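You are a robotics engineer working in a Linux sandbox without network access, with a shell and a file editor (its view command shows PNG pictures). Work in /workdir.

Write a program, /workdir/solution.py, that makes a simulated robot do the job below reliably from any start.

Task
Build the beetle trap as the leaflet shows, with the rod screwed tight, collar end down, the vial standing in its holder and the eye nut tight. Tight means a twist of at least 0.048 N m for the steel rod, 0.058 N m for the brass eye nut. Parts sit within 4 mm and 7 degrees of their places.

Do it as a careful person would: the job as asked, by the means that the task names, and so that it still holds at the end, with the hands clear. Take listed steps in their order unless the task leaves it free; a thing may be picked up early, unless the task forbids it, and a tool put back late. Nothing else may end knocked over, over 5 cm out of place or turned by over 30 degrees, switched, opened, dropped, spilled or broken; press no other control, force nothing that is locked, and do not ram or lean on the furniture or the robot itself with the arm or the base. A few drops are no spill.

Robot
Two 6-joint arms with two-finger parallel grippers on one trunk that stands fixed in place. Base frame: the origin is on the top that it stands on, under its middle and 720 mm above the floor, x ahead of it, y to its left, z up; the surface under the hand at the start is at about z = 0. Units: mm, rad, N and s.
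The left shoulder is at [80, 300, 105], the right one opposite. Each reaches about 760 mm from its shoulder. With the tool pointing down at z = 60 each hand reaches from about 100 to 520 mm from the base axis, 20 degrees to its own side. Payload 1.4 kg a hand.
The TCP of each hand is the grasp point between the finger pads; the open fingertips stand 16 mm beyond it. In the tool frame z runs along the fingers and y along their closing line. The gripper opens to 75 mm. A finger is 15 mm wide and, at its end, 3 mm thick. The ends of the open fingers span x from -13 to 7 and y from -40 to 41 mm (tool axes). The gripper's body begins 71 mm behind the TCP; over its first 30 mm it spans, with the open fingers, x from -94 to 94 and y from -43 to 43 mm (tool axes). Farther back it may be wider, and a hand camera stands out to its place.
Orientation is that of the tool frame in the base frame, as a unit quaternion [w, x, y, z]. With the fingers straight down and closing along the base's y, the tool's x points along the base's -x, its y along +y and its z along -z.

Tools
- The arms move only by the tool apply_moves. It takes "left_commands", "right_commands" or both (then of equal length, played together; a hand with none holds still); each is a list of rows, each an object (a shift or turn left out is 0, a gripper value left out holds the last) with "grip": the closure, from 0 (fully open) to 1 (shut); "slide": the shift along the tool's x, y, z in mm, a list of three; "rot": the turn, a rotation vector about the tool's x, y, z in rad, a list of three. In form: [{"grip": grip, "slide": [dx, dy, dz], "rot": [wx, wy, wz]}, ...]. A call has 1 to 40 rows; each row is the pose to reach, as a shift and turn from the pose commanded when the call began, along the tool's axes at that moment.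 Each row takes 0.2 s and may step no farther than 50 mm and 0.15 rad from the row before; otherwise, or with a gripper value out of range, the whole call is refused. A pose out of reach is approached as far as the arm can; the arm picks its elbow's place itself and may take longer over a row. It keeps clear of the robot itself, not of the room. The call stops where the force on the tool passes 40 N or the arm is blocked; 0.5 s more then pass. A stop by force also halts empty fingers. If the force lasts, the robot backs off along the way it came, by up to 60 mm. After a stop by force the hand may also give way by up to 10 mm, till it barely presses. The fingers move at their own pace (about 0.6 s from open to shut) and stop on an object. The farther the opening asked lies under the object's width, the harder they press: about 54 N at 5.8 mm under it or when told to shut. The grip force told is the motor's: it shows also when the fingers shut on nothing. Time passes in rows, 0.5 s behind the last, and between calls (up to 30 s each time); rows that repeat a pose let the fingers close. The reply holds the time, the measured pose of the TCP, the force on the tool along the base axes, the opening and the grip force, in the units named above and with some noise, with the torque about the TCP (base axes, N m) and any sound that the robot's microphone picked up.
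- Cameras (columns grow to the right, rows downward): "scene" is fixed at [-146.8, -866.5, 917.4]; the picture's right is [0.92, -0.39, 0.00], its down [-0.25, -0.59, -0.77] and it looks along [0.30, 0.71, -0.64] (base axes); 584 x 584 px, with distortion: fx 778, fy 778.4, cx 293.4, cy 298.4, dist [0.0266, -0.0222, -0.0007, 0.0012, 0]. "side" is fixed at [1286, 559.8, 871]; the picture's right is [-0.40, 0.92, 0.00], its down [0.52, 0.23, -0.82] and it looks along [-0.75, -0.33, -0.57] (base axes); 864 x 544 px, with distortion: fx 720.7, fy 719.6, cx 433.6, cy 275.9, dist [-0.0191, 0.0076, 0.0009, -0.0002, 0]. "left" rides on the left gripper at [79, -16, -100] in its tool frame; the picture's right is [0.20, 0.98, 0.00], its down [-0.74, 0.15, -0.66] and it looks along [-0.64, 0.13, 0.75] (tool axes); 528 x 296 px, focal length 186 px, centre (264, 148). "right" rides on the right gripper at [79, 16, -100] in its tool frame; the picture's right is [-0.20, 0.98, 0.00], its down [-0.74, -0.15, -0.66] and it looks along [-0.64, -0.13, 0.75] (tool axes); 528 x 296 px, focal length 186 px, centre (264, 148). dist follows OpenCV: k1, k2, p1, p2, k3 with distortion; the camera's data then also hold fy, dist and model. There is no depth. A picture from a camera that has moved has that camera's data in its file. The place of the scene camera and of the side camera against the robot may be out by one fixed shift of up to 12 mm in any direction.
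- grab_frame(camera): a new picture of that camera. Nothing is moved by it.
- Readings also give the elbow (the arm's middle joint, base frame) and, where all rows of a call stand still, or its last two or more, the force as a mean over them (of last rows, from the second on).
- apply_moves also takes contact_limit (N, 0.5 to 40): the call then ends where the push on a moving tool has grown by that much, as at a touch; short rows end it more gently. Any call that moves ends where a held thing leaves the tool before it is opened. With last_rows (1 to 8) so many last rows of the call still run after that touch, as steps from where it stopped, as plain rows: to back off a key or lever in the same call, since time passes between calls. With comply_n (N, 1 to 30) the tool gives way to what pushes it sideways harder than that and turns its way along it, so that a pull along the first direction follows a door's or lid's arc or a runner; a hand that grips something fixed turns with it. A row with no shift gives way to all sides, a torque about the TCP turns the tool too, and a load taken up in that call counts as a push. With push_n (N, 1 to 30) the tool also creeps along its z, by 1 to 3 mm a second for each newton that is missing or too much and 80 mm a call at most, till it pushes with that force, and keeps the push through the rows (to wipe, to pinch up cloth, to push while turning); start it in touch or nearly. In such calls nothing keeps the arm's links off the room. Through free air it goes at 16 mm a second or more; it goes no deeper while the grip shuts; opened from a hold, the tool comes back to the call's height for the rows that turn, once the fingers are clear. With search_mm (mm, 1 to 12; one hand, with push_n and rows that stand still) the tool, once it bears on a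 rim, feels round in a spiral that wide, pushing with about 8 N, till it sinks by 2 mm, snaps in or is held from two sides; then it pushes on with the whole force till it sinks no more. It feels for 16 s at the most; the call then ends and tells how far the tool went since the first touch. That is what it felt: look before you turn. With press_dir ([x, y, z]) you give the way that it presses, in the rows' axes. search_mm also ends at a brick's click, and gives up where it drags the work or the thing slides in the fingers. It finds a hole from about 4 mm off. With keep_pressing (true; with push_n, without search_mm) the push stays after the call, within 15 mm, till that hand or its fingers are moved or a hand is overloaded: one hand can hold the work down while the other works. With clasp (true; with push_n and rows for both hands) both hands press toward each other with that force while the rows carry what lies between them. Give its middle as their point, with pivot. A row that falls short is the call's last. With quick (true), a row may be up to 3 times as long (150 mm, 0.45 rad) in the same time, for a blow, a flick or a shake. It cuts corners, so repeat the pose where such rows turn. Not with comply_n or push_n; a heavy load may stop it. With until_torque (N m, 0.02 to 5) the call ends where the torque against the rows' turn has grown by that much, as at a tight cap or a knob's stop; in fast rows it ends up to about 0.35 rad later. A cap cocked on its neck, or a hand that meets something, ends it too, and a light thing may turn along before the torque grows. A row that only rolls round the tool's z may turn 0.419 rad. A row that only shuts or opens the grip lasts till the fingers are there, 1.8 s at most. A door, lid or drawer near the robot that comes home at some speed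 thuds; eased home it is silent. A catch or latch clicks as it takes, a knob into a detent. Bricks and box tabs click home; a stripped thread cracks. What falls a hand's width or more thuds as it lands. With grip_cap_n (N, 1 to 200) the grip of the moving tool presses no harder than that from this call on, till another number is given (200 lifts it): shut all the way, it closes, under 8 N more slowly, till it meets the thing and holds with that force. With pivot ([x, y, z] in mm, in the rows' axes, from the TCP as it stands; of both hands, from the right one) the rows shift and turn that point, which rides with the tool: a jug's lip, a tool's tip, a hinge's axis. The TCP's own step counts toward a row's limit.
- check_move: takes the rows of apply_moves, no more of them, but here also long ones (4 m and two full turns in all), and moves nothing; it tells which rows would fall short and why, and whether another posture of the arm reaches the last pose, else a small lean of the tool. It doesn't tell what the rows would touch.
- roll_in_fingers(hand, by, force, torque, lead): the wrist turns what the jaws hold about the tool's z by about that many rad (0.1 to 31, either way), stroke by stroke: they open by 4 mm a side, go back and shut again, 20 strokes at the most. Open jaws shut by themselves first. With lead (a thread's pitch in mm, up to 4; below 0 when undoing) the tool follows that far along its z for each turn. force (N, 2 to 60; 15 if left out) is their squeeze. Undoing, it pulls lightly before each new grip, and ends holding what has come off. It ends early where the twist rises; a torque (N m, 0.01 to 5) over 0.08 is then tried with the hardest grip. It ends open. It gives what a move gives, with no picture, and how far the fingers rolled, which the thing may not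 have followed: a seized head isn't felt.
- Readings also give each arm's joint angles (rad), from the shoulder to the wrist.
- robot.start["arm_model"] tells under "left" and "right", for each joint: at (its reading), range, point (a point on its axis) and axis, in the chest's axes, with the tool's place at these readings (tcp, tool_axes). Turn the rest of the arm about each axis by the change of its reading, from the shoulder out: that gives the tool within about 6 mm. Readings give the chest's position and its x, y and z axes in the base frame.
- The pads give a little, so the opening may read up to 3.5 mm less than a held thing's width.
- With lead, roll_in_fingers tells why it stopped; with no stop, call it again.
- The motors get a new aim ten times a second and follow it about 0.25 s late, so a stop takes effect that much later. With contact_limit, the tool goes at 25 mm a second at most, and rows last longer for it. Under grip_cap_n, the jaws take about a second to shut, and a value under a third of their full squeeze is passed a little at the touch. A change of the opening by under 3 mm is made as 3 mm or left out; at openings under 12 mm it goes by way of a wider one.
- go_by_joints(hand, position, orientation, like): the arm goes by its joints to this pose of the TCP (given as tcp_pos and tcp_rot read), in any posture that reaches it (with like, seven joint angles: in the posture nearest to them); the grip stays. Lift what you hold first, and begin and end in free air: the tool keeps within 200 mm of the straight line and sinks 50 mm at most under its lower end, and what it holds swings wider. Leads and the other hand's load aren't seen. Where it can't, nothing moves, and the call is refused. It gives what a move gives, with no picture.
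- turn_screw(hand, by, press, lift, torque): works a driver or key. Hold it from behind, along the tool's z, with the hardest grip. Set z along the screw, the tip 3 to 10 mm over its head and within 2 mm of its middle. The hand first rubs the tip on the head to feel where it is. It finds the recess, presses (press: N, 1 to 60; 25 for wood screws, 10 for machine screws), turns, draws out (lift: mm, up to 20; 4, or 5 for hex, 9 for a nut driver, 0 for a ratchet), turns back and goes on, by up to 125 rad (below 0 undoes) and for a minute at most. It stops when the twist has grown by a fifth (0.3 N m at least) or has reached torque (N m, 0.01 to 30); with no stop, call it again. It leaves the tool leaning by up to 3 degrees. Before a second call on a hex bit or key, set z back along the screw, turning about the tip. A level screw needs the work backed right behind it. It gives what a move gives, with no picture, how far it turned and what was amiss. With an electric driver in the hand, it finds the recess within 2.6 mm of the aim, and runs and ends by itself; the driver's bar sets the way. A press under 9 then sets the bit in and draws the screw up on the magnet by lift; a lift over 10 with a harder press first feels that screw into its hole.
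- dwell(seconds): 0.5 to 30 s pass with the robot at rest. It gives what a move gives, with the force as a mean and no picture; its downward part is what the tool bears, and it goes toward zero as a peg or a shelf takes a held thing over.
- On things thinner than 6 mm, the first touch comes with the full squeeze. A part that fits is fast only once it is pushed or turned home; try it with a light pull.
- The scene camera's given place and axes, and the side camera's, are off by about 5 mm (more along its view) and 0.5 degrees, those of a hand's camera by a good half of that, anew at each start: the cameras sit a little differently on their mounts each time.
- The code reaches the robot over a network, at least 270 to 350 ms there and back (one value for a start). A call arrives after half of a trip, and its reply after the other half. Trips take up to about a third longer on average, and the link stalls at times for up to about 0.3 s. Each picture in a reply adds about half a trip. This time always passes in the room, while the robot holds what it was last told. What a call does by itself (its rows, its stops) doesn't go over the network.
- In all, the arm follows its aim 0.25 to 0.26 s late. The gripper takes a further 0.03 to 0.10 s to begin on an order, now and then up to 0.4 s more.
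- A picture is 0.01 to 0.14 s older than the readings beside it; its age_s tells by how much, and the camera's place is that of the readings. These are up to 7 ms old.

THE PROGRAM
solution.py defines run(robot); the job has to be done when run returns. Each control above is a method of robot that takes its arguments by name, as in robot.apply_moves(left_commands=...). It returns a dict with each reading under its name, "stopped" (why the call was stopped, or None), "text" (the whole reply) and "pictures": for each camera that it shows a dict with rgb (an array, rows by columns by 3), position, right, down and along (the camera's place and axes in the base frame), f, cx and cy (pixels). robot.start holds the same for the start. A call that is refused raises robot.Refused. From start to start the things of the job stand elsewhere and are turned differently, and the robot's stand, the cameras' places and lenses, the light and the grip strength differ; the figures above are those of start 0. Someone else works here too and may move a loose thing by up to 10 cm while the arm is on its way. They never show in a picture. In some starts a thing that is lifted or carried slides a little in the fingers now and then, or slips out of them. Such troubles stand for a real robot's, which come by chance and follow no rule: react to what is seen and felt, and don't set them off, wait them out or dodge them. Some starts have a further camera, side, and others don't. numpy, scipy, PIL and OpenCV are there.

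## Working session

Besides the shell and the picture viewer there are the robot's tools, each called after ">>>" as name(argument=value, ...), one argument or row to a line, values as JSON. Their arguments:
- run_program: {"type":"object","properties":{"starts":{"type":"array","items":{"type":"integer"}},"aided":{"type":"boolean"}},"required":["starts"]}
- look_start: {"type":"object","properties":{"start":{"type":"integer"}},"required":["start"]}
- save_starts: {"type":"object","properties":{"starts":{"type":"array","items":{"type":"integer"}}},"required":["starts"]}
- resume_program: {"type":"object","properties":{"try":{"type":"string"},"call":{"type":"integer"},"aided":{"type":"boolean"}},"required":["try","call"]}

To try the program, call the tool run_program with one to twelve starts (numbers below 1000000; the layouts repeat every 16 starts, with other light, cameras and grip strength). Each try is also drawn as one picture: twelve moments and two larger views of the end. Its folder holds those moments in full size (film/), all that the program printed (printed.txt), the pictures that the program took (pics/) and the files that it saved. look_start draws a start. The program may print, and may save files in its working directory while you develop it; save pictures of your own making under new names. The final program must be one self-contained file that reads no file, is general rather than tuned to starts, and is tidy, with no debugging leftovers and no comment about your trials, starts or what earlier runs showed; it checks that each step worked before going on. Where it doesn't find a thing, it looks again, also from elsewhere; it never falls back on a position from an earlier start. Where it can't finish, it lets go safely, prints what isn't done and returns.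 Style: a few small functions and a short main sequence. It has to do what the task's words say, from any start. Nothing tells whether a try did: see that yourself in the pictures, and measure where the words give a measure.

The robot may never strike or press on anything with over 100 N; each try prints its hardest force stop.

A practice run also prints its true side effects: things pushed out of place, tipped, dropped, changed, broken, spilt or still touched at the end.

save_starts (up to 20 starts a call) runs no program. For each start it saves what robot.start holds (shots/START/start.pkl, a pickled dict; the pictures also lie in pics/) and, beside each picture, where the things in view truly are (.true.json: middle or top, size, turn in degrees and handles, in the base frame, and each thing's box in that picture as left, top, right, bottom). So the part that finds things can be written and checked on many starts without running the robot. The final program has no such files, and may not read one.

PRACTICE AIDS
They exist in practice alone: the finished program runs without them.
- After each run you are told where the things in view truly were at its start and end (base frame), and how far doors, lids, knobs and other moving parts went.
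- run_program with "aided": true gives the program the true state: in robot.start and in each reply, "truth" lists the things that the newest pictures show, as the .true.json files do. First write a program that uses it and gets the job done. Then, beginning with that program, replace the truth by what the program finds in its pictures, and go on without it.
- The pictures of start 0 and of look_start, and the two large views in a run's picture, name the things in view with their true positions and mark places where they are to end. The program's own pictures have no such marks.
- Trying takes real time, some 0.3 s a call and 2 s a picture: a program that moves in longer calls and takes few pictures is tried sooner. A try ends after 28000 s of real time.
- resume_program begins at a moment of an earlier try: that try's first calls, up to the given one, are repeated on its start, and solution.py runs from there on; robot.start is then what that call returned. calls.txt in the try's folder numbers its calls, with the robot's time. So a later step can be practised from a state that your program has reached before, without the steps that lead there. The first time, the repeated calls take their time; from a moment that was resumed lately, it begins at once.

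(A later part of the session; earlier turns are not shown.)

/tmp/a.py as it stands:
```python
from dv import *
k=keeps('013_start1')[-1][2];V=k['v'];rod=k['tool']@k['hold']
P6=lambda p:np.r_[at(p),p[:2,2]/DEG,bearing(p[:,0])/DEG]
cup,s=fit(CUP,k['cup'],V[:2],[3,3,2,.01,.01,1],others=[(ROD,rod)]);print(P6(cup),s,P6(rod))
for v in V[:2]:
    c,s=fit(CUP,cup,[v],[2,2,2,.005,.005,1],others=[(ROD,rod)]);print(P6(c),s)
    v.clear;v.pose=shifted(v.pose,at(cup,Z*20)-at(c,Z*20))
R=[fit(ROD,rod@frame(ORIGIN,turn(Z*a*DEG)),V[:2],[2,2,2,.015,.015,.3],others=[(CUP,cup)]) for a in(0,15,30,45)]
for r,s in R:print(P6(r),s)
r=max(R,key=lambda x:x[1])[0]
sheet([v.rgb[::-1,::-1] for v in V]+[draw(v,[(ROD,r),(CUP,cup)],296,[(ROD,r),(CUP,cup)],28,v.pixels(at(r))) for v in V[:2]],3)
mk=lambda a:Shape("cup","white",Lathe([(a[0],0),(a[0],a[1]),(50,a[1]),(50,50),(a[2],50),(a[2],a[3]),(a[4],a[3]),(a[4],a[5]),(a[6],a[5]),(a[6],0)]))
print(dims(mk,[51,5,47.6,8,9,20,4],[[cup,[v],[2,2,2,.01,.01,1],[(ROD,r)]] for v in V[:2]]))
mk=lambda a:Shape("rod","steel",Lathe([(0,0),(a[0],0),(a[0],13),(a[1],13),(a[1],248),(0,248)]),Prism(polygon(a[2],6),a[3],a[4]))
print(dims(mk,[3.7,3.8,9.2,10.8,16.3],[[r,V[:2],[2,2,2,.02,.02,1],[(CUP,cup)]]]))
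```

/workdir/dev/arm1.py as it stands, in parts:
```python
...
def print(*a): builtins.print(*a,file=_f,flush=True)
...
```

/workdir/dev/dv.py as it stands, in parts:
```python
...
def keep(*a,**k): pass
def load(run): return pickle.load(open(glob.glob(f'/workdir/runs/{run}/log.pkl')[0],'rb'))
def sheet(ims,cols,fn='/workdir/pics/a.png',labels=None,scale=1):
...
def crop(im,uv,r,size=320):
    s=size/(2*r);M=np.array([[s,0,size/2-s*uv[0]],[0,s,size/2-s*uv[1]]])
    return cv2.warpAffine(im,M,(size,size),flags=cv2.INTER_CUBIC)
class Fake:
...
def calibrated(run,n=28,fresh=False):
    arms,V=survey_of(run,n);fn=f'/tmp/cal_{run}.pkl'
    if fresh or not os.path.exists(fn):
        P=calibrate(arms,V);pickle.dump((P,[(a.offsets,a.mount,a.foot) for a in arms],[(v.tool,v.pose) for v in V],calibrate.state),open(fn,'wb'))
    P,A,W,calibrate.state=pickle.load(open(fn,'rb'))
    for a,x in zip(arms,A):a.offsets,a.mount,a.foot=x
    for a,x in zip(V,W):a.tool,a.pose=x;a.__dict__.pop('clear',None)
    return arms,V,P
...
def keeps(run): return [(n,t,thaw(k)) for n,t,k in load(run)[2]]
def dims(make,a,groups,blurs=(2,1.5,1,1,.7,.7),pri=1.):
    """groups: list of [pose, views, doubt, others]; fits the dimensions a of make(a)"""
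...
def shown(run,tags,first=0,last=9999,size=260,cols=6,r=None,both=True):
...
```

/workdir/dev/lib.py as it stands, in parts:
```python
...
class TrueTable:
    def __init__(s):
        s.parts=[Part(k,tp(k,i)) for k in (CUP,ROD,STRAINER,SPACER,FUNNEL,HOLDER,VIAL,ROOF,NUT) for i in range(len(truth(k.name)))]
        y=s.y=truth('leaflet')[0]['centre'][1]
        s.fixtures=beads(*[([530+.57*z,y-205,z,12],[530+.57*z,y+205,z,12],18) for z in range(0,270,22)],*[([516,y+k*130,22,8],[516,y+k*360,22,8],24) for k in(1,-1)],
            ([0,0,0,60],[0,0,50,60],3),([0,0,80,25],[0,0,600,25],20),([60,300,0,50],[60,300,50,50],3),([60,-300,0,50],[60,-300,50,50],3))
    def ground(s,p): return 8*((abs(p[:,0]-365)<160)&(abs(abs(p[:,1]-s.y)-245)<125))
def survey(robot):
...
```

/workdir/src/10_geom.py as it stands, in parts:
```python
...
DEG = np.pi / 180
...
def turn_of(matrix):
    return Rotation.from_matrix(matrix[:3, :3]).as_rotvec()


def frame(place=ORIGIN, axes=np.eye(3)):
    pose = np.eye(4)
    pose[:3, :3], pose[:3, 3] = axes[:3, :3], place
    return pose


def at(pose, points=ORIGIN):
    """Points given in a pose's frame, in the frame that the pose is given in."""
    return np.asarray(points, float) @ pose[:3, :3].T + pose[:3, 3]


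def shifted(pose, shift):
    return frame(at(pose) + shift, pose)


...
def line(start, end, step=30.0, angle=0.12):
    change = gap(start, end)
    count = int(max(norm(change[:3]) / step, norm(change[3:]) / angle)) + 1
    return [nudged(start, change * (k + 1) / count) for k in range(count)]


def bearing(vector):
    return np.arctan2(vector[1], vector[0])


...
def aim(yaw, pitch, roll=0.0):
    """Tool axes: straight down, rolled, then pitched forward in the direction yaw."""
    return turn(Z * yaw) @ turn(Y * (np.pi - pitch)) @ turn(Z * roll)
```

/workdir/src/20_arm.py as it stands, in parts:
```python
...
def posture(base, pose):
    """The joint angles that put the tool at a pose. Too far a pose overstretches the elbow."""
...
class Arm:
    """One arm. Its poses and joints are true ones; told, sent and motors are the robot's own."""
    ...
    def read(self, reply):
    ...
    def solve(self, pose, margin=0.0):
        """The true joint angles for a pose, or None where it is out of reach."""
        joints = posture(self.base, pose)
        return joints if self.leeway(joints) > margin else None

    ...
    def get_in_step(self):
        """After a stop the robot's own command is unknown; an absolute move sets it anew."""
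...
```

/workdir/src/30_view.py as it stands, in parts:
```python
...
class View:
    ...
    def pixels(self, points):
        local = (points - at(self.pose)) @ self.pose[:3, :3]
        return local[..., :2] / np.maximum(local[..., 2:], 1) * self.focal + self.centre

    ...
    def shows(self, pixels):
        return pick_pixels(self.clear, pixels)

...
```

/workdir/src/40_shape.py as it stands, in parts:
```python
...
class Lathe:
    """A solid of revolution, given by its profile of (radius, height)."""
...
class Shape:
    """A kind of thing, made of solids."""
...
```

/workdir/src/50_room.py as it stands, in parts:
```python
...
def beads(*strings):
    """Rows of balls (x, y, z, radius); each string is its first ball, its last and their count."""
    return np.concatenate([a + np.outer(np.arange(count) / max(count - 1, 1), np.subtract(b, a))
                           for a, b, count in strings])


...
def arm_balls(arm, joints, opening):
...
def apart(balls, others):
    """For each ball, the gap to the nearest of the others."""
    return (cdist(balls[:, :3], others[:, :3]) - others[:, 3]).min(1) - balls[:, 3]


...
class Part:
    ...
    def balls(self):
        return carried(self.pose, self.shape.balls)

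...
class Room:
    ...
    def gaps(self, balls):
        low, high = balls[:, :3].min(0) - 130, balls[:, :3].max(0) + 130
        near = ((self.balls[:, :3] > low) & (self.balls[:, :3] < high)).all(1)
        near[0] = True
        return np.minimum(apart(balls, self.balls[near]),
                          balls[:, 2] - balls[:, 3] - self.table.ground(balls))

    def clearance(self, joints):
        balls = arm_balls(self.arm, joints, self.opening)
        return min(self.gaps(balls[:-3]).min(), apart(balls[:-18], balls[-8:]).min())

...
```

```bash
cd /workdir && cat runs/017_start1/out.txt | cut -c1-230; ./py -c "
from dv import *
shown('017_start1','pick,measure')"
```

```text
[293] vantage 0.7 [ 27.61   5.98 149.68 -31.18  69.47 -35.27] 28.864977349520842
[293] route 24 3
[294] grasp strainer right [75.6  40.01] 0.014404715782117855
[295] route 24 3
[297] refit [-0.74 -1.3   2.13] 0.5789819225084366
[298]   reply apply_moves 538.1 {'right hand out of reach, approached as far as the arm can': "row 3 (row 3: the arm would meet the robot's body; short by 5.0 mm and 0.0 rad)"}
[299]   reply apply_moves 539.2 {'right hand out of reach, approached as far as the arm can': "row 1 (row 1: the arm would meet the robot's body; short by 6.0 mm and 0.0 rad)"}
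[300]   reply apply_moves 540.3 {'right hand out of reach, approached as far as the arm can': "row 1 (row 1: the arm would meet the robot's body; short by 6.0 mm and 0.0 rad)"}
[301]   reply apply_moves 541.4 {'right hand out of reach, approached as far as the arm can': "row 1 (row 1: the arm would meet the robot's body; short by 6.0 mm and 0.0 rad)"}
[302]   reply apply_moves 542.5 {'right hand out of reach, approached as far as the arm can': "row 1 (row 1: the arm would meet the robot's body; short by 3.0 mm and 0.0 rad)"}
[303]   reply apply_moves 543.6 {'right hand out of reach, approached as far as the arm can': "row 1 (row 1: the arm would meet the robot's body; short by 4.0 mm and 0.0 rad)"}
[304]   reply apply_moves 544.7 {'right hand out of reach, approached as far as the arm can': "row 1 (row 1: the arm would meet the robot's body; short by 3.0 mm and 0.0 rad)"}
[304] settled 5 [-1.09  1.21  3.24] [0.1  0.03 0.01] [ 1.71  0.92 -1.    1.13 -0.55  0.54]
[305]   reply apply_moves 545.8 {'right hand out of reach, approached as far as the arm can': "row 1 (row 1: the arm would meet the robot's body; short by 9.0 mm and 0.0 rad)"}
[306]   reply apply_moves 546.9 {'right hand out of reach, approached as far as the arm can': "row 1 (row 1: the arm would meet the robot's body; short by 17.0 mm and 0.0 rad)"}
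[307]   reply apply_moves 548.1 {'right hand out of reach, approached as far as the arm can': "row 1 (row 1: the arm would meet the robot's body; short by 18.0 mm and 0.0 rad)"}
[308]   reply apply_moves 549.1 {'right hand out of reach, approached as far as the arm can': "row 1 (row 1: the arm would meet the robot's body; short by 18.0 mm and 0.0 rad)"}
[309]   reply apply_moves 550.2 {'right hand out of reach, approached as far as the arm can': "row 1 (row 1: the arm would meet the robot's body; short by 18.0 mm and 0.0 rad)"}
[310]   reply apply_moves 551.3 {'right hand out of reach, approached as far as the arm can': "row 1 (row 1: the arm would meet the robot's body; short by 17.0 mm and 0.0 rad)"}
[311]   reply apply_moves 552.4 {'right hand out of reach, approached as far as the arm can': "row 1 (row 1: the arm would meet the robot's body; short by 18.0 mm and 0.0 rad)"}
[311] settled 5 [-1.11  1.11 17.14] [0.12 0.03 0.01] [ 1.43  1.26 -1.37  1.55 -0.39  0.34]
[312] gripped [119.92 -50.92  39.47] lag [ 0.13  0.02  0.3   0.1   0.06 -0.03] F [0.6 0.9 0.6] T [-0.05, 0.04, 0.01] open 0.0 19.8
[314] route 24 4
[315] vantage 0.4 [ 28.09   5.68 134.34 -30.02  60.59 -64.34] 22.170828145393973
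[315] route 24 4
[318] settled 1 [-0.01 -0.35 -1.3 ] [-0.04 -0.16 -0.1 ] [ 0.64 -4.68 -1.49 -0.76  4.1   3.67]
[320] anchor [-0.88  0.09 -0.45] 0.69
[320] anchor [-1.91  1.13  1.09] 0.51
[320] read [-0.01 -0.35  5.7   0.16 -0.04 -5.83] seen [-0.88 -1.21  6.9  -1.79  0.45 -5.82] 0.28 [([123.0, -45.0, 8.0], 21.0, 0)] [([347.0, 27.0, 133.0], 9.0, 0)]
[323] settled 2 [-0.14  0.17  0.16] [-0.11  0.06  0.05] [ -2.04  12.59 -16.22  12.39   1.05   4.71]
[325] anchor [-0.77  0.76 -0.  ] 0.62
[325] anchor [-1.79  0.75  0.96] 0.49
[325] read [-0.14  0.17  3.16 -0.06 -0.11 -5.98] seen [-0.11  0.67  2.91 -0.24 -1.74 -5.99] 0.32 [([123.0, -45.0, 8.0], 21.0, 0)] [([347.0, 27.0, 133.0], 9.0, 0)]
[332] settled 6 [-0.14  0.13 -0.4 ] [-0.01 -0.06 -0.08] [-4.39 -2.25 -1.77  1.48  4.14 -3.58]
[333] -1 [-0.29 -0.11 -2.06] [1.6 2.3 2.9]
[334] -5 [-0.5  -0.57 -5.61] [ 6.4  9.2 10.9]
[335] -10 [ -0.22  -0.32 -10.68] [7.5 8.5 9.6]
[336] -15 [ -0.18  -0.36 -16.04] [3.5 4.4 5.4]
[338] [([123.0, -45.0, 8.0], 21.0, 0)] [([347.0, 27.0, 133.0], 9.0, 0)]
[341] [([123.0, -45.0, 8.0], 21.0, 0)] [([347.0, 27.0, 133.0], 9.0, 0)]
[341] real 51 cpu 10
```

View /workdir/pics/a.png

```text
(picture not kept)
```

```bash
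cd /workdir && cat > dev/e13.py <<'E'
def run(robot):
    arms=[Arm(robot,'left'),Arm(robot,'right')]
    for a,b in zip(arms,arms[::-1]):a.other=b
    r=np.random.default_rng(1)
    for a in arms:a.get_in_step()
    for a in arms:
        n=0
        while n<200:
            p=np.array([r.uniform(20,280),a.side*r.uniform(-80,520),10]);yaw=bearing(p-a.foot)+r.uniform(-.5,.5);pitch=r.uniform(-30,42)*DEG
            P=frame(p,aim(yaw,pitch));H=shifted(P,Z*110)
            if a.solve(P) is None or a.solve(H) is None or (p[0]>200 and norm(p-a.foot)>300):continue
            rows=[{'slide':at(s).tolist(),'rot':turn_of(s).tolist()} for s in [inv(a.sent)@x for x in (H,P)]];n+=1
            d=robot.check_move(**{a.name+'_commands':rows});keep('probe',h=a.name,P=P,text=d['text'],yaw=yaw,pitch=pitch)
E
./mk e13.py
```

```text
(no output)
```

>>> run_program(
  starts=[1],
  aided=true,
)

```text
start 1: the program ran to its end; ended at 156 s after 402 calls; force stops 0; side effects: none; picture: runs/018_start1/film.png
truly, at the start (base frame, mm): white collecting cup middle [360.0, 29.0, 25.0], turned 40.0 degrees; green strainer middle [123.0, -45.0, 8.0], turned 21.0 degrees; black spacer middle [243.0, -95.0, 8.0], turned -92.0 degrees; red funnel middle [194.0, 405.0, 16.0], turned -119.0 degrees; black spacer middle [374.0, -77.0, 8.0], turned -56.0 degrees; red funnel middle [365.0, 252.0, 24.0], turned -90.0 degrees; black spacer middle [223.0, -345.0, 16.0], turned 66.0 degrees; red funnel middle [448.0, 393.0, 21.0], turned -102.0 degrees; yellow lure holder middle [526.0, -397.0, 19.0], turned -46.0 degrees; brown lure vial middle [261.0, -379.0, 16.0], turned 85.0 degrees; white rain roof middle [427.0, -278.0, 19.0], turned 179.0 degrees; steel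 rod middle [367.0, 171.0, 24.0], turned -90.0 degrees; brass eye nut middle [486.0, -37.0, 9.0], turned 161.0 degrees; funnel board middle [365.0, 260.0, 15.0], turned -90.0 degrees; roof board middle [365.0, -230.0, 15.0], turned -90.0 degrees; beetle trap leaflet middle [616.0, 15.0, 133.0], turned -90.0 degrees
truly, at the end (base frame, mm): white collecting cup middle [360.0, 29.0, 25.0], turned 40.0 degrees; green strainer middle [123.0, -45.0, 8.0], turned 21.0 degrees; black spacer middle [243.0, -95.0, 8.0], turned -92.0 degrees; red funnel middle [194.0, 405.0, 16.0], turned -119.0 degrees; black spacer middle [374.0, -77.0, 8.0], turned -56.0 degrees; red funnel middle [365.0, 252.0, 24.0], turned -90.0 degrees; black spacer middle [223.0, -345.0, 16.0], turned 66.0 degrees; red funnel middle [448.0, 393.0, 21.0], turned -102.0 degrees; yellow lure holder middle [526.0, -397.0, 19.0], turned -46.0 degrees; brown lure vial middle [261.0, -379.0, 16.0], turned 85.0 degrees; white rain roof middle [427.0, -278.0, 19.0], turned 179.0 degrees; steel rod middle [367.0, 171.0, 24.0], turned -90.0 degrees; brass eye nut middle [486.0, -37.0, 9.0], turned 161.0 degrees; funnel board middle [365.0, 260.0, 15.0], turned -90.0 degrees; roof board middle [365.0, -230.0, 15.0], turned -90.0 degrees; beetle trap leaflet middle [616.0, 15.0, 133.0], turned -90.0 degrees
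```

```bash
cd /workdir && tail -1 runs/018_start1/out.txt; ./py - <<'E'
from dv import *
import re,collections
K=[k for n,t,k in keeps('018_start1')]
for t,c in collections.Counter(re.sub(r'(?<!row )-?\d+\.?\d*','#',k['text']) for k in K).most_common(8):print(c,t[:420])
E
```

```text
[402] real 113 cpu 1
207 every row is in reach
49 right hand would fall short: row 2 (row 2: the arm would meet the robot's body; short by # mm and # rad; no clear posture reaches the last pose from here; it does with the tool turned by [#, #, #] rad about the base axes)
45 left hand would fall short: row 2 (row 2: the arm would meet the robot's body; short by # mm and # rad; no clear posture reaches the last pose from here; it does with the tool turned by [#, #, #] rad about the base axes)
31 left hand would fall short: row 1, # (row 1: the arm would meet the robot's body; short by # mm and # rad; no clear posture reaches the last pose from here)
24 right hand would fall short: row 1, # (row 1: the arm would meet the robot's body; short by # mm and # rad; no clear posture reaches the last pose from here)
13 right hand would fall short: row 2 (row 2: the arm would meet the robot's body; short by # mm and # rad; no clear posture reaches the last pose from here)
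10 right hand would fall short: row 1, # (row 1: the arm would meet the robot's body; short by # mm and # rad; no clear posture reaches the last pose from here; it does with the tool turned by [#, #, #] rad about the base axes)
9 left hand would fall short: row 2 (row 2: the arm would meet the robot's body; short by # mm and # rad; no clear posture reaches the last pose from here)
```

```bash
cd /workdir && cat > /tmp/b.py <<'E'
from dv import *
import re
K=[k for n,t,k in keeps('018_start1')];start=load('018_start1')[0];A={h:Arm(Fake(start),h) for h in('left','right')}
D=[]
for k in K:
    a=A[k['h']];m=re.search(r'row 2: .*?short by ([\d.]+) mm',k['text'])
    D.append((a,k['P'],0 if 'every' in k['text'] else float(m[1]) if m else -1,k['pitch']/DEG))
E
cat /tmp/b.py - > /tmp/a.py <<'E'
W=np.full((640,1400,3),255,'u1');uv=lambda p,s:(int(200+2.2*p[1]*s),int(640-2.2*p[0]))
for x in range(0,300,50):cv2.line(W,uv((x,-90),1),uv((x,540),1),(220,220,220))
for y in range(-50,550,50):cv2.line(W,uv((0,y),1),uv((300,y),1),(220,220,220));cv2.putText(W,str(y),uv((283,y),1),0,.4,(0,0,0))
for a,P,s,p in D:
    col=(0,150,0) if s==0 else (255,0,0) if s>0 else (0,0,255)
    cv2.circle(W,uv(at(P),a.side),3,col,-1);cv2.putText(W,f'{p:.0f}'+(f':{s:.0f}' if s>0 else ''),uv(at(P),a.side),0,.36,col)
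sheet([W],1)
E
./py /tmp/a.py
```

```text
(no output)
```

View /workdir/pics/a.png

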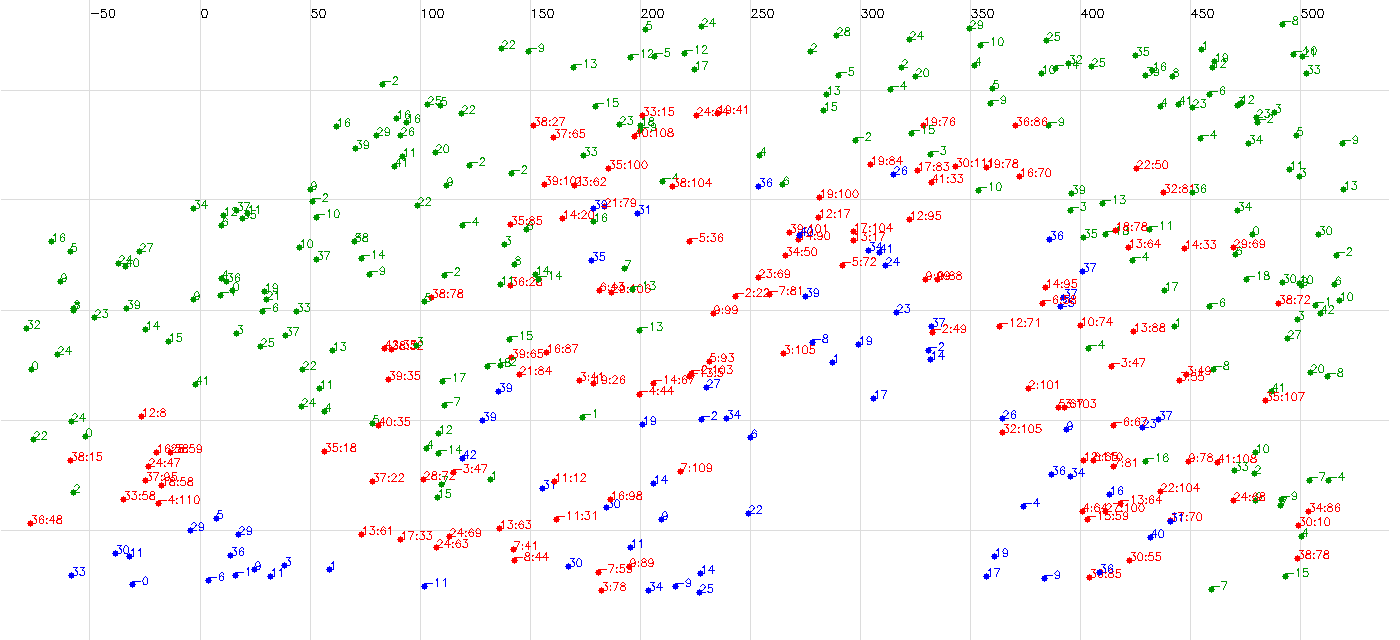

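```bash
cd /workdir && cat /tmp/b.py - > /tmp/a.py <<'E'
W=np.full((560,1500,3),255,'u1');uv=lambda p,s:(int(100+1.6*p[1]*s),int(500-1.6*p[0]));rz=lambda r,z:(int(1000+2*r),int(550-2*z))
for x in range(0,300,50):cv2.line(W,uv((x,-50),1),uv((x,540),1),(220,220,220));cv2.line(W,rz(x,0),rz(x,270),(220,220,220));cv2.line(W,rz(0,x),rz(250,x),(220,220,220))
for y in range(-50,550,50):cv2.line(W,uv((0,y),1),uv((300,y),1),(220,220,220));cv2.putText(W,str(y),uv((290,y),1),0,.4,(0,0,0))
F=[]
for a,P,s,p in D:
    Q=shifted(P,Z*(110 if s<0 else s));c=at(Q,[85,-17*a.side,-107]);B=arm_balls(a,posture(frame(a.foot),Q),75)
    pole=apart(B,beads(([0,0,0,55],[0,0,40,55],3),([0,0,80,25],[0,0,300,25],10))).min();own=apart(B[:-18],B[-8:]).min()
    F.append((s,pole,own,norm((c-a.foot)[:2]),c[2],c[0],c[1]*a.side))
    if pole<40:continue
    col=(0,150,0) if s==0 else (255,0,0) if s>0 else (0,0,255)
    cv2.circle(W,uv(c,a.side),3,col,-1);cv2.circle(W,rz(norm((c-a.foot)[:2]),c[2]),3,col,-1)
    if s>0 or (s==0 and c[2]<70):cv2.putText(W,f'{c[2]:.0f}',uv(c,a.side),0,.36,col)
sheet([W],1);F=np.array(F)
f=F[(F[:,1]<45)&(F[:,3]>120)];print(f[np.argsort(f[:,1])][:,[0,1,4,5]].round().astype(int).T)
print(np.sort(F[F[:,0]==0][:,2])[:8])
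E
./py /tmp/a.py
```

```text
[[ -1  -1  -1  -1  -1  -1  -1  -1  -1  -1  -1  -1  -1  -1  95  58  61  33  -1  15  59  58  48  58   0  18  47   0   0   0   0   0 110   8   0   0   0   0   0   0   0   0   0   0   0   0   0   0   0
    0   0   0   0   0   0   0   0   0   0   0   0   0   0]
 [-46 -44 -40 -38 -35 -34 -33 -31 -30 -29 -27 -27 -23 -22 -21 -20 -20 -17 -13  -8  -6  -6  -6  -4  -4  -2  -2  -1  -1   0   0   0   1   1   4   4   5   7   8   9  11  12  14  17  20  22  25  29  30
   30  31  33  34  36  37  42  42  42  42  42  43  43  43]
 [157 213 228 226 171 209 165 170 172 223 241 235 220 208 139 113 156 120 227  56 123 147  96 143  78  67 119 114  73  35  73  99 233 106 135  41 111 109 105 117 111  74  38  70  78  91  73 113  43
   95 127  93 117 137  55  54 102  47 136 103  83  80 117]
 [-28  56   3  20  12   6  81  82 -20 -12 -12   3   4  52   5   0  -9 -13  42  22  66  62  77   1  48  -1   9  42 123  80 110 115  34  61  45  52  46  51   6  47  31  66  68  39  86  89 130  91  83
   44  56  85 112  79 121  98 106 112 117  98  83 129 132]]
[-4.67 -3.3  -2.51 -2.24 -1.55 -0.3   1.9   2.13]
```

View /workdir/pics/a.png

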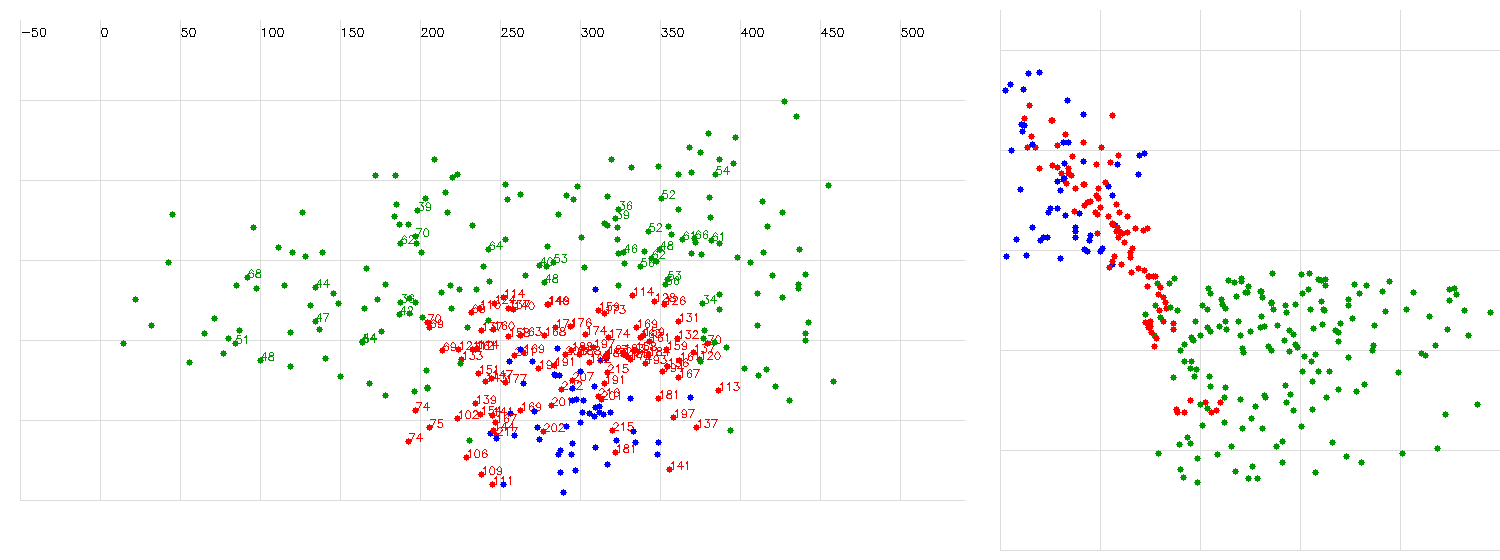

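```bash
cd /workdir && python3 - <<'E'
s=open('src/50_room.py').read()
s=s.replace("self.gaps(balls[:-3]).min(), apart(balls[:-18], balls[-8:]).min())","self.gaps(balls[:-5]).min(), apart(balls[:-18], balls[-8:]).min() + 15)")
s=s.replace("SWEEP =",'''TRUNK_BALLS = beads(([0, 0, 0, 55], [0, 0, 40, 55], 3), ([0, 0, 80, 25], [0, 0, 600, 25], 20),
                    *[([60, y, 0, 60], [60, y, 130, 60], 5) for y in (300, -300)],
                    *[([x, y - 80, z, 20], [x, y + 80, z, 20], 8)
                      for x in (35, 70) for y in (300, -300) for z in (5, 25)])
SWEEP =''')
open('src/50_room.py','w').write(s)
s=open('src/70_hand.py').read()
s=s.replace("[:-3]","[:-5]")
open('src/70_hand.py','w').write(s)
s=open('dev/lib.py').read()
a=s.index(",\n            ([0,0,0,60]");b=s.index("    def ground")
s=s[:a]+");s.fixtures=np.r_[s.fixtures,TRUNK_BALLS]\n"+s[b:]
open('dev/lib.py','w').write(s)
E
./py - <<'E'
from dv import *
k=keeps('017_start1')[0][2];arms,V,P=calibrated('007_start1');p=k['items'][0][1]
W=sorted([v for v in V if v.shows(v.pixels(at(p)))],key=lambda v:norm(at(v.pose)-at(p)))[:3]
mk=lambda a:Shape("s","g",Lathe([(a[0],0),(a[0],a[1]),(a[2],a[3]),(a[2],15),(a[4],15),(a[4],0)]))
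print(dims(mk,[33.5,3,8.5,5,4.3],[[p,[v],[3,3,2,.01,.01,1],[]] for v in W+k['v']]))
K=[k for n,t,k in keeps('017_start1') if t=='measure']
mk=lambda a:Shape("s","g",Lathe([(a[0],190),(a[0],a[1]),(a[2],a[1]),(a[2],246.5),(a[3],248),(0,248),(0,190)]))
print(dims(mk,[3.9,228,3.8,3.],[[k['items'][1][1],[v],[1,1,1,.01,.01,1],[]] for k in K for v in k['v']]))
sheet([crop(v.rgb,v.pixels(at(k['items'][1][1],Z*240)),22,380)[::-1,::-1] for k in K for v in k['v']],4)
E
./mk e12.py 016_start1 292
```

```text
[33.48  2.78  8.72  3.71  3.99]
[  3.46 228.19   3.5    2.61]
```

View /workdir/pics/a.png

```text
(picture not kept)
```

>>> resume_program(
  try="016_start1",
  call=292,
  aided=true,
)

```text
start 1: the program ran to its end; ended at 589 s after 45 calls; force stops 0; side effects: none; picture: runs/019_start1/film.png
truly, at the start (base frame, mm): white collecting cup middle [360.0, 29.0, 25.0], turned 40.0 degrees; green strainer middle [123.0, -45.0, 8.0], turned 21.0 degrees; black spacer middle [243.0, -95.0, 8.0], turned -92.0 degrees; red funnel middle [194.0, 405.0, 16.0], turned -119.0 degrees; black spacer middle [374.0, -77.0, 8.0], turned -56.0 degrees; red funnel middle [365.0, 252.0, 24.0], turned -90.0 degrees; black spacer middle [223.0, -345.0, 16.0], turned 66.0 degrees; red funnel middle [448.0, 393.0, 21.0], turned -102.0 degrees; yellow lure holder middle [526.0, -397.0, 19.0], turned -46.0 degrees; brown lure vial middle [261.0, -379.0, 16.0], turned 85.0 degrees; white rain roof middle [427.0, -278.0, 19.0], turned 179.0 degrees; steel rod middle [367.0, 171.0, 24.0], turned -90.0 degrees; brass eye nut middle [486.0, -37.0, 9.0], turned 161.0 degrees; funnel board middle [365.0, 260.0, 15.0], turned -90.0 degrees; roof board middle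 [365.0, -230.0, 15.0], turned -90.0 degrees; beetle trap leaflet middle [616.0, 15.0, 133.0], turned -90.0 degrees
truly, at the end (base frame, mm): white collecting cup middle [347.0, 27.0, 25.0], turned -164.0 degrees; green strainer middle [123.0, -45.0, 8.0], turned 21.0 degrees; black spacer middle [243.0, -95.0, 8.0], turned -92.0 degrees; red funnel middle [194.0, 405.0, 16.0], turned -119.0 degrees; black spacer middle [374.0, -77.0, 8.0], turned -56.0 degrees; red funnel middle [365.0, 252.0, 24.0], turned -90.0 degrees; black spacer middle [223.0, -345.0, 16.0], turned 66.0 degrees; red funnel middle [448.0, 393.0, 21.0], turned -102.0 degrees; yellow lure holder middle [526.0, -397.0, 19.0], turned -46.0 degrees; brown lure vial middle [261.0, -379.0, 16.0], turned 85.0 degrees; white rain roof middle [427.0, -278.0, 19.0], turned 179.0 degrees; steel rod middle [347.0, 27.0, 133.0], turned 9.0 degrees; brass eye nut middle [486.0, -37.0, 9.0], turned 161.0 degrees; funnel board middle [365.0, 260.0, 15.0], turned -90.0 degrees; beetle trap leaflet middle [616.0, 15.0, 133.0], turned -90.0 degrees; roof board middle [365.0, -230.0, 15.0], turned -90.0 degrees
```

```bash
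cd /workdir && cat runs/019_start1/out.txt | cut -c1-200; ./py -c "
from dv import *
shown('019_start1','measure',cols=8,size=200)"
```

```text
[293] vantage 0.7 [ 27.61   5.98 149.68 -31.18  69.47 -35.27] 28.864977349520842
[293] route 24 3
[294] grasp strainer right [73.7  40.01] 0.04320139447804968
[295] route 24 3
[297] refit [-1.48 -2.03  2.27] 0.5932302089597857
[298]   reply apply_moves 538.9 {'right hand out of reach, approached as far as the arm can': "row 3 (row 3: the arm would meet the robot's body; short by 6.0 mm and 0.0 rad)"}
[299]   reply apply_moves 540.0 {'right hand out of reach, approached as far as the arm can': "row 1 (row 1: the arm would meet the robot's body; short by 6.0 mm and 0.0 rad)"}
[300]   reply apply_moves 541.0 {'right hand out of reach, approached as far as the arm can': "row 1 (row 1: the arm would meet the robot's body; short by 6.0 mm and 0.0 rad)"}
[301]   reply apply_moves 542.1 {'right hand out of reach, approached as far as the arm can': "row 1 (row 1: the arm would meet the robot's body; short by 6.0 mm and 0.0 rad)"}
[302]   reply apply_moves 543.1 {'right hand out of reach, approached as far as the arm can': "row 1 (row 1: the arm would meet the robot's body; short by 4.0 mm and 0.0 rad)"}
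[303]   reply apply_moves 544.2 {'right hand out of reach, approached as far as the arm can': "row 1 (row 1: the arm would meet the robot's body; short by 5.0 mm and 0.0 rad)"}
[304]   reply apply_moves 545.3 {'right hand out of reach, approached as far as the arm can': "row 1 (row 1: the arm would meet the robot's body; short by 5.0 mm and 0.0 rad)"}
[304] settled 5 [0.24 0.79 4.76] [-0.1   0.24 -0.14] [ 2.11  1.04 -1.12  1.26 -1.22  0.94]
[305]   reply apply_moves 546.4 {'right hand out of reach, approached as far as the arm can': "row 1 (row 1: the arm would meet the robot's body; short by 10.0 mm and 0.0 rad)"}
[306]   reply apply_moves 547.5 {'right hand out of reach, approached as far as the arm can': "row 1 (row 1: the arm would meet the robot's body; short by 18.0 mm and 0.0 rad)"}
[307]   reply apply_moves 548.6 {'right hand out of reach, approached as far as the arm can': "row 1 (row 1: the arm would meet the robot's body; short by 19.0 mm and 0.0 rad)"}
[308]   reply apply_moves 549.7 {'right hand out of reach, approached as far as the arm can': "row 1 (row 1: the arm would meet the robot's body; short by 19.0 mm and 0.0 rad)"}
[309]   reply apply_moves 550.8 {'right hand out of reach, approached as far as the arm can': "row 1 (row 1: the arm would meet the robot's body; short by 20.0 mm and 0.0 rad)"}
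[310]   reply apply_moves 551.9 {'right hand out of reach, approached as far as the arm can': "row 1 (row 1: the arm would meet the robot's body; short by 18.0 mm and 0.0 rad)"}
[311]   reply apply_moves 553.0 {'right hand out of reach, approached as far as the arm can': "row 1 (row 1: the arm would meet the robot's body; short by 19.0 mm and 0.0 rad)"}
[311] settled 5 [ 0.16  0.67 18.56] [-0.07  0.24 -0.15] [ 2.18  0.74 -0.79  0.89 -1.26  1.08]
[312] gripped [120.25 -51.6   41.  ] lag [ 0.01 -0.11  0.29  0.02 -0.05  0.25] F [-0.9 -0.9  0.7] T [0.01, 0.02, -0.03] open 0.0 18.9
[314] route 24 4
[315] vantage 0.4 [ 28.03   5.84 134.75 -28.94  58.81 -63.41] 22.10710110986168
[315] route 24 4
[318] settled 1 [-0.48  0.57 -0.96] [-0.04  0.14 -0.2 ] [ 0.58 -5.63 -0.92 -1.94 -1.85 -5.33]
[320] anchor [-0.76 -0.43 -0.33] 0.7
[320] anchor [-1.74  0.5   1.08] 0.51
[320] read [-0.48  0.57  6.04 -0.14 -0.04 -3.81] seen [-0.58  1.82  5.75 -1.73 -0.96 -3.82] 0.29 [([123.0, -45.0, 8.0], 21.0, 0)] [([347.0, 27.0, 133.0], 9.0, 0)]
[322] settled 1 [0.21 0.15 0.68] [ 0.08  0.33 -0.06] [-4.31  4.53 -8.11  7.36  7.44 -3.5 ]
[324] anchor [-1.95 -1.18 -3.23] 0.67
[324] anchor [-1.91  0.52  1.  ] 0.5
[324] read [ 0.21  0.15  3.68 -0.33  0.08 -3.95] seen [-1.86  0.21  3.53  1.78 -1.29 -3.91] 0.32 [([123.0, -45.0, 8.0], 21.0, 0)] [([347.0, 27.0, 133.0], 9.0, 0)]
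[328] settled 3 [-0.46  0.26 -0.38] [-0.03  0.31 -0.21] [ 2.91 -2.71 -0.55 -1.84 -5.61 -3.31]
[329] -1 [-0.46  0.06 -1.74] [3.  2.  3.8]
[330] -5 [ 0.05  0.72 -6.  ] [3.5 3.2 4.6]
[331] -10 [  0.36   0.76 -10.46] [1.5 1.6 2.6]
[332] -15 [  0.14   0.42 -15.19] [2.  1.9 3.2]
[334] [([123.0, -45.0, 8.0], 21.0, 0)] [([347.0, 27.0, 133.0], 9.0, 0)]
[337] [([123.0, -45.0, 8.0], 21.0, 0)] [([347.0, 27.0, 133.0], 9.0, 0)]
[337] real 51 cpu 11
```

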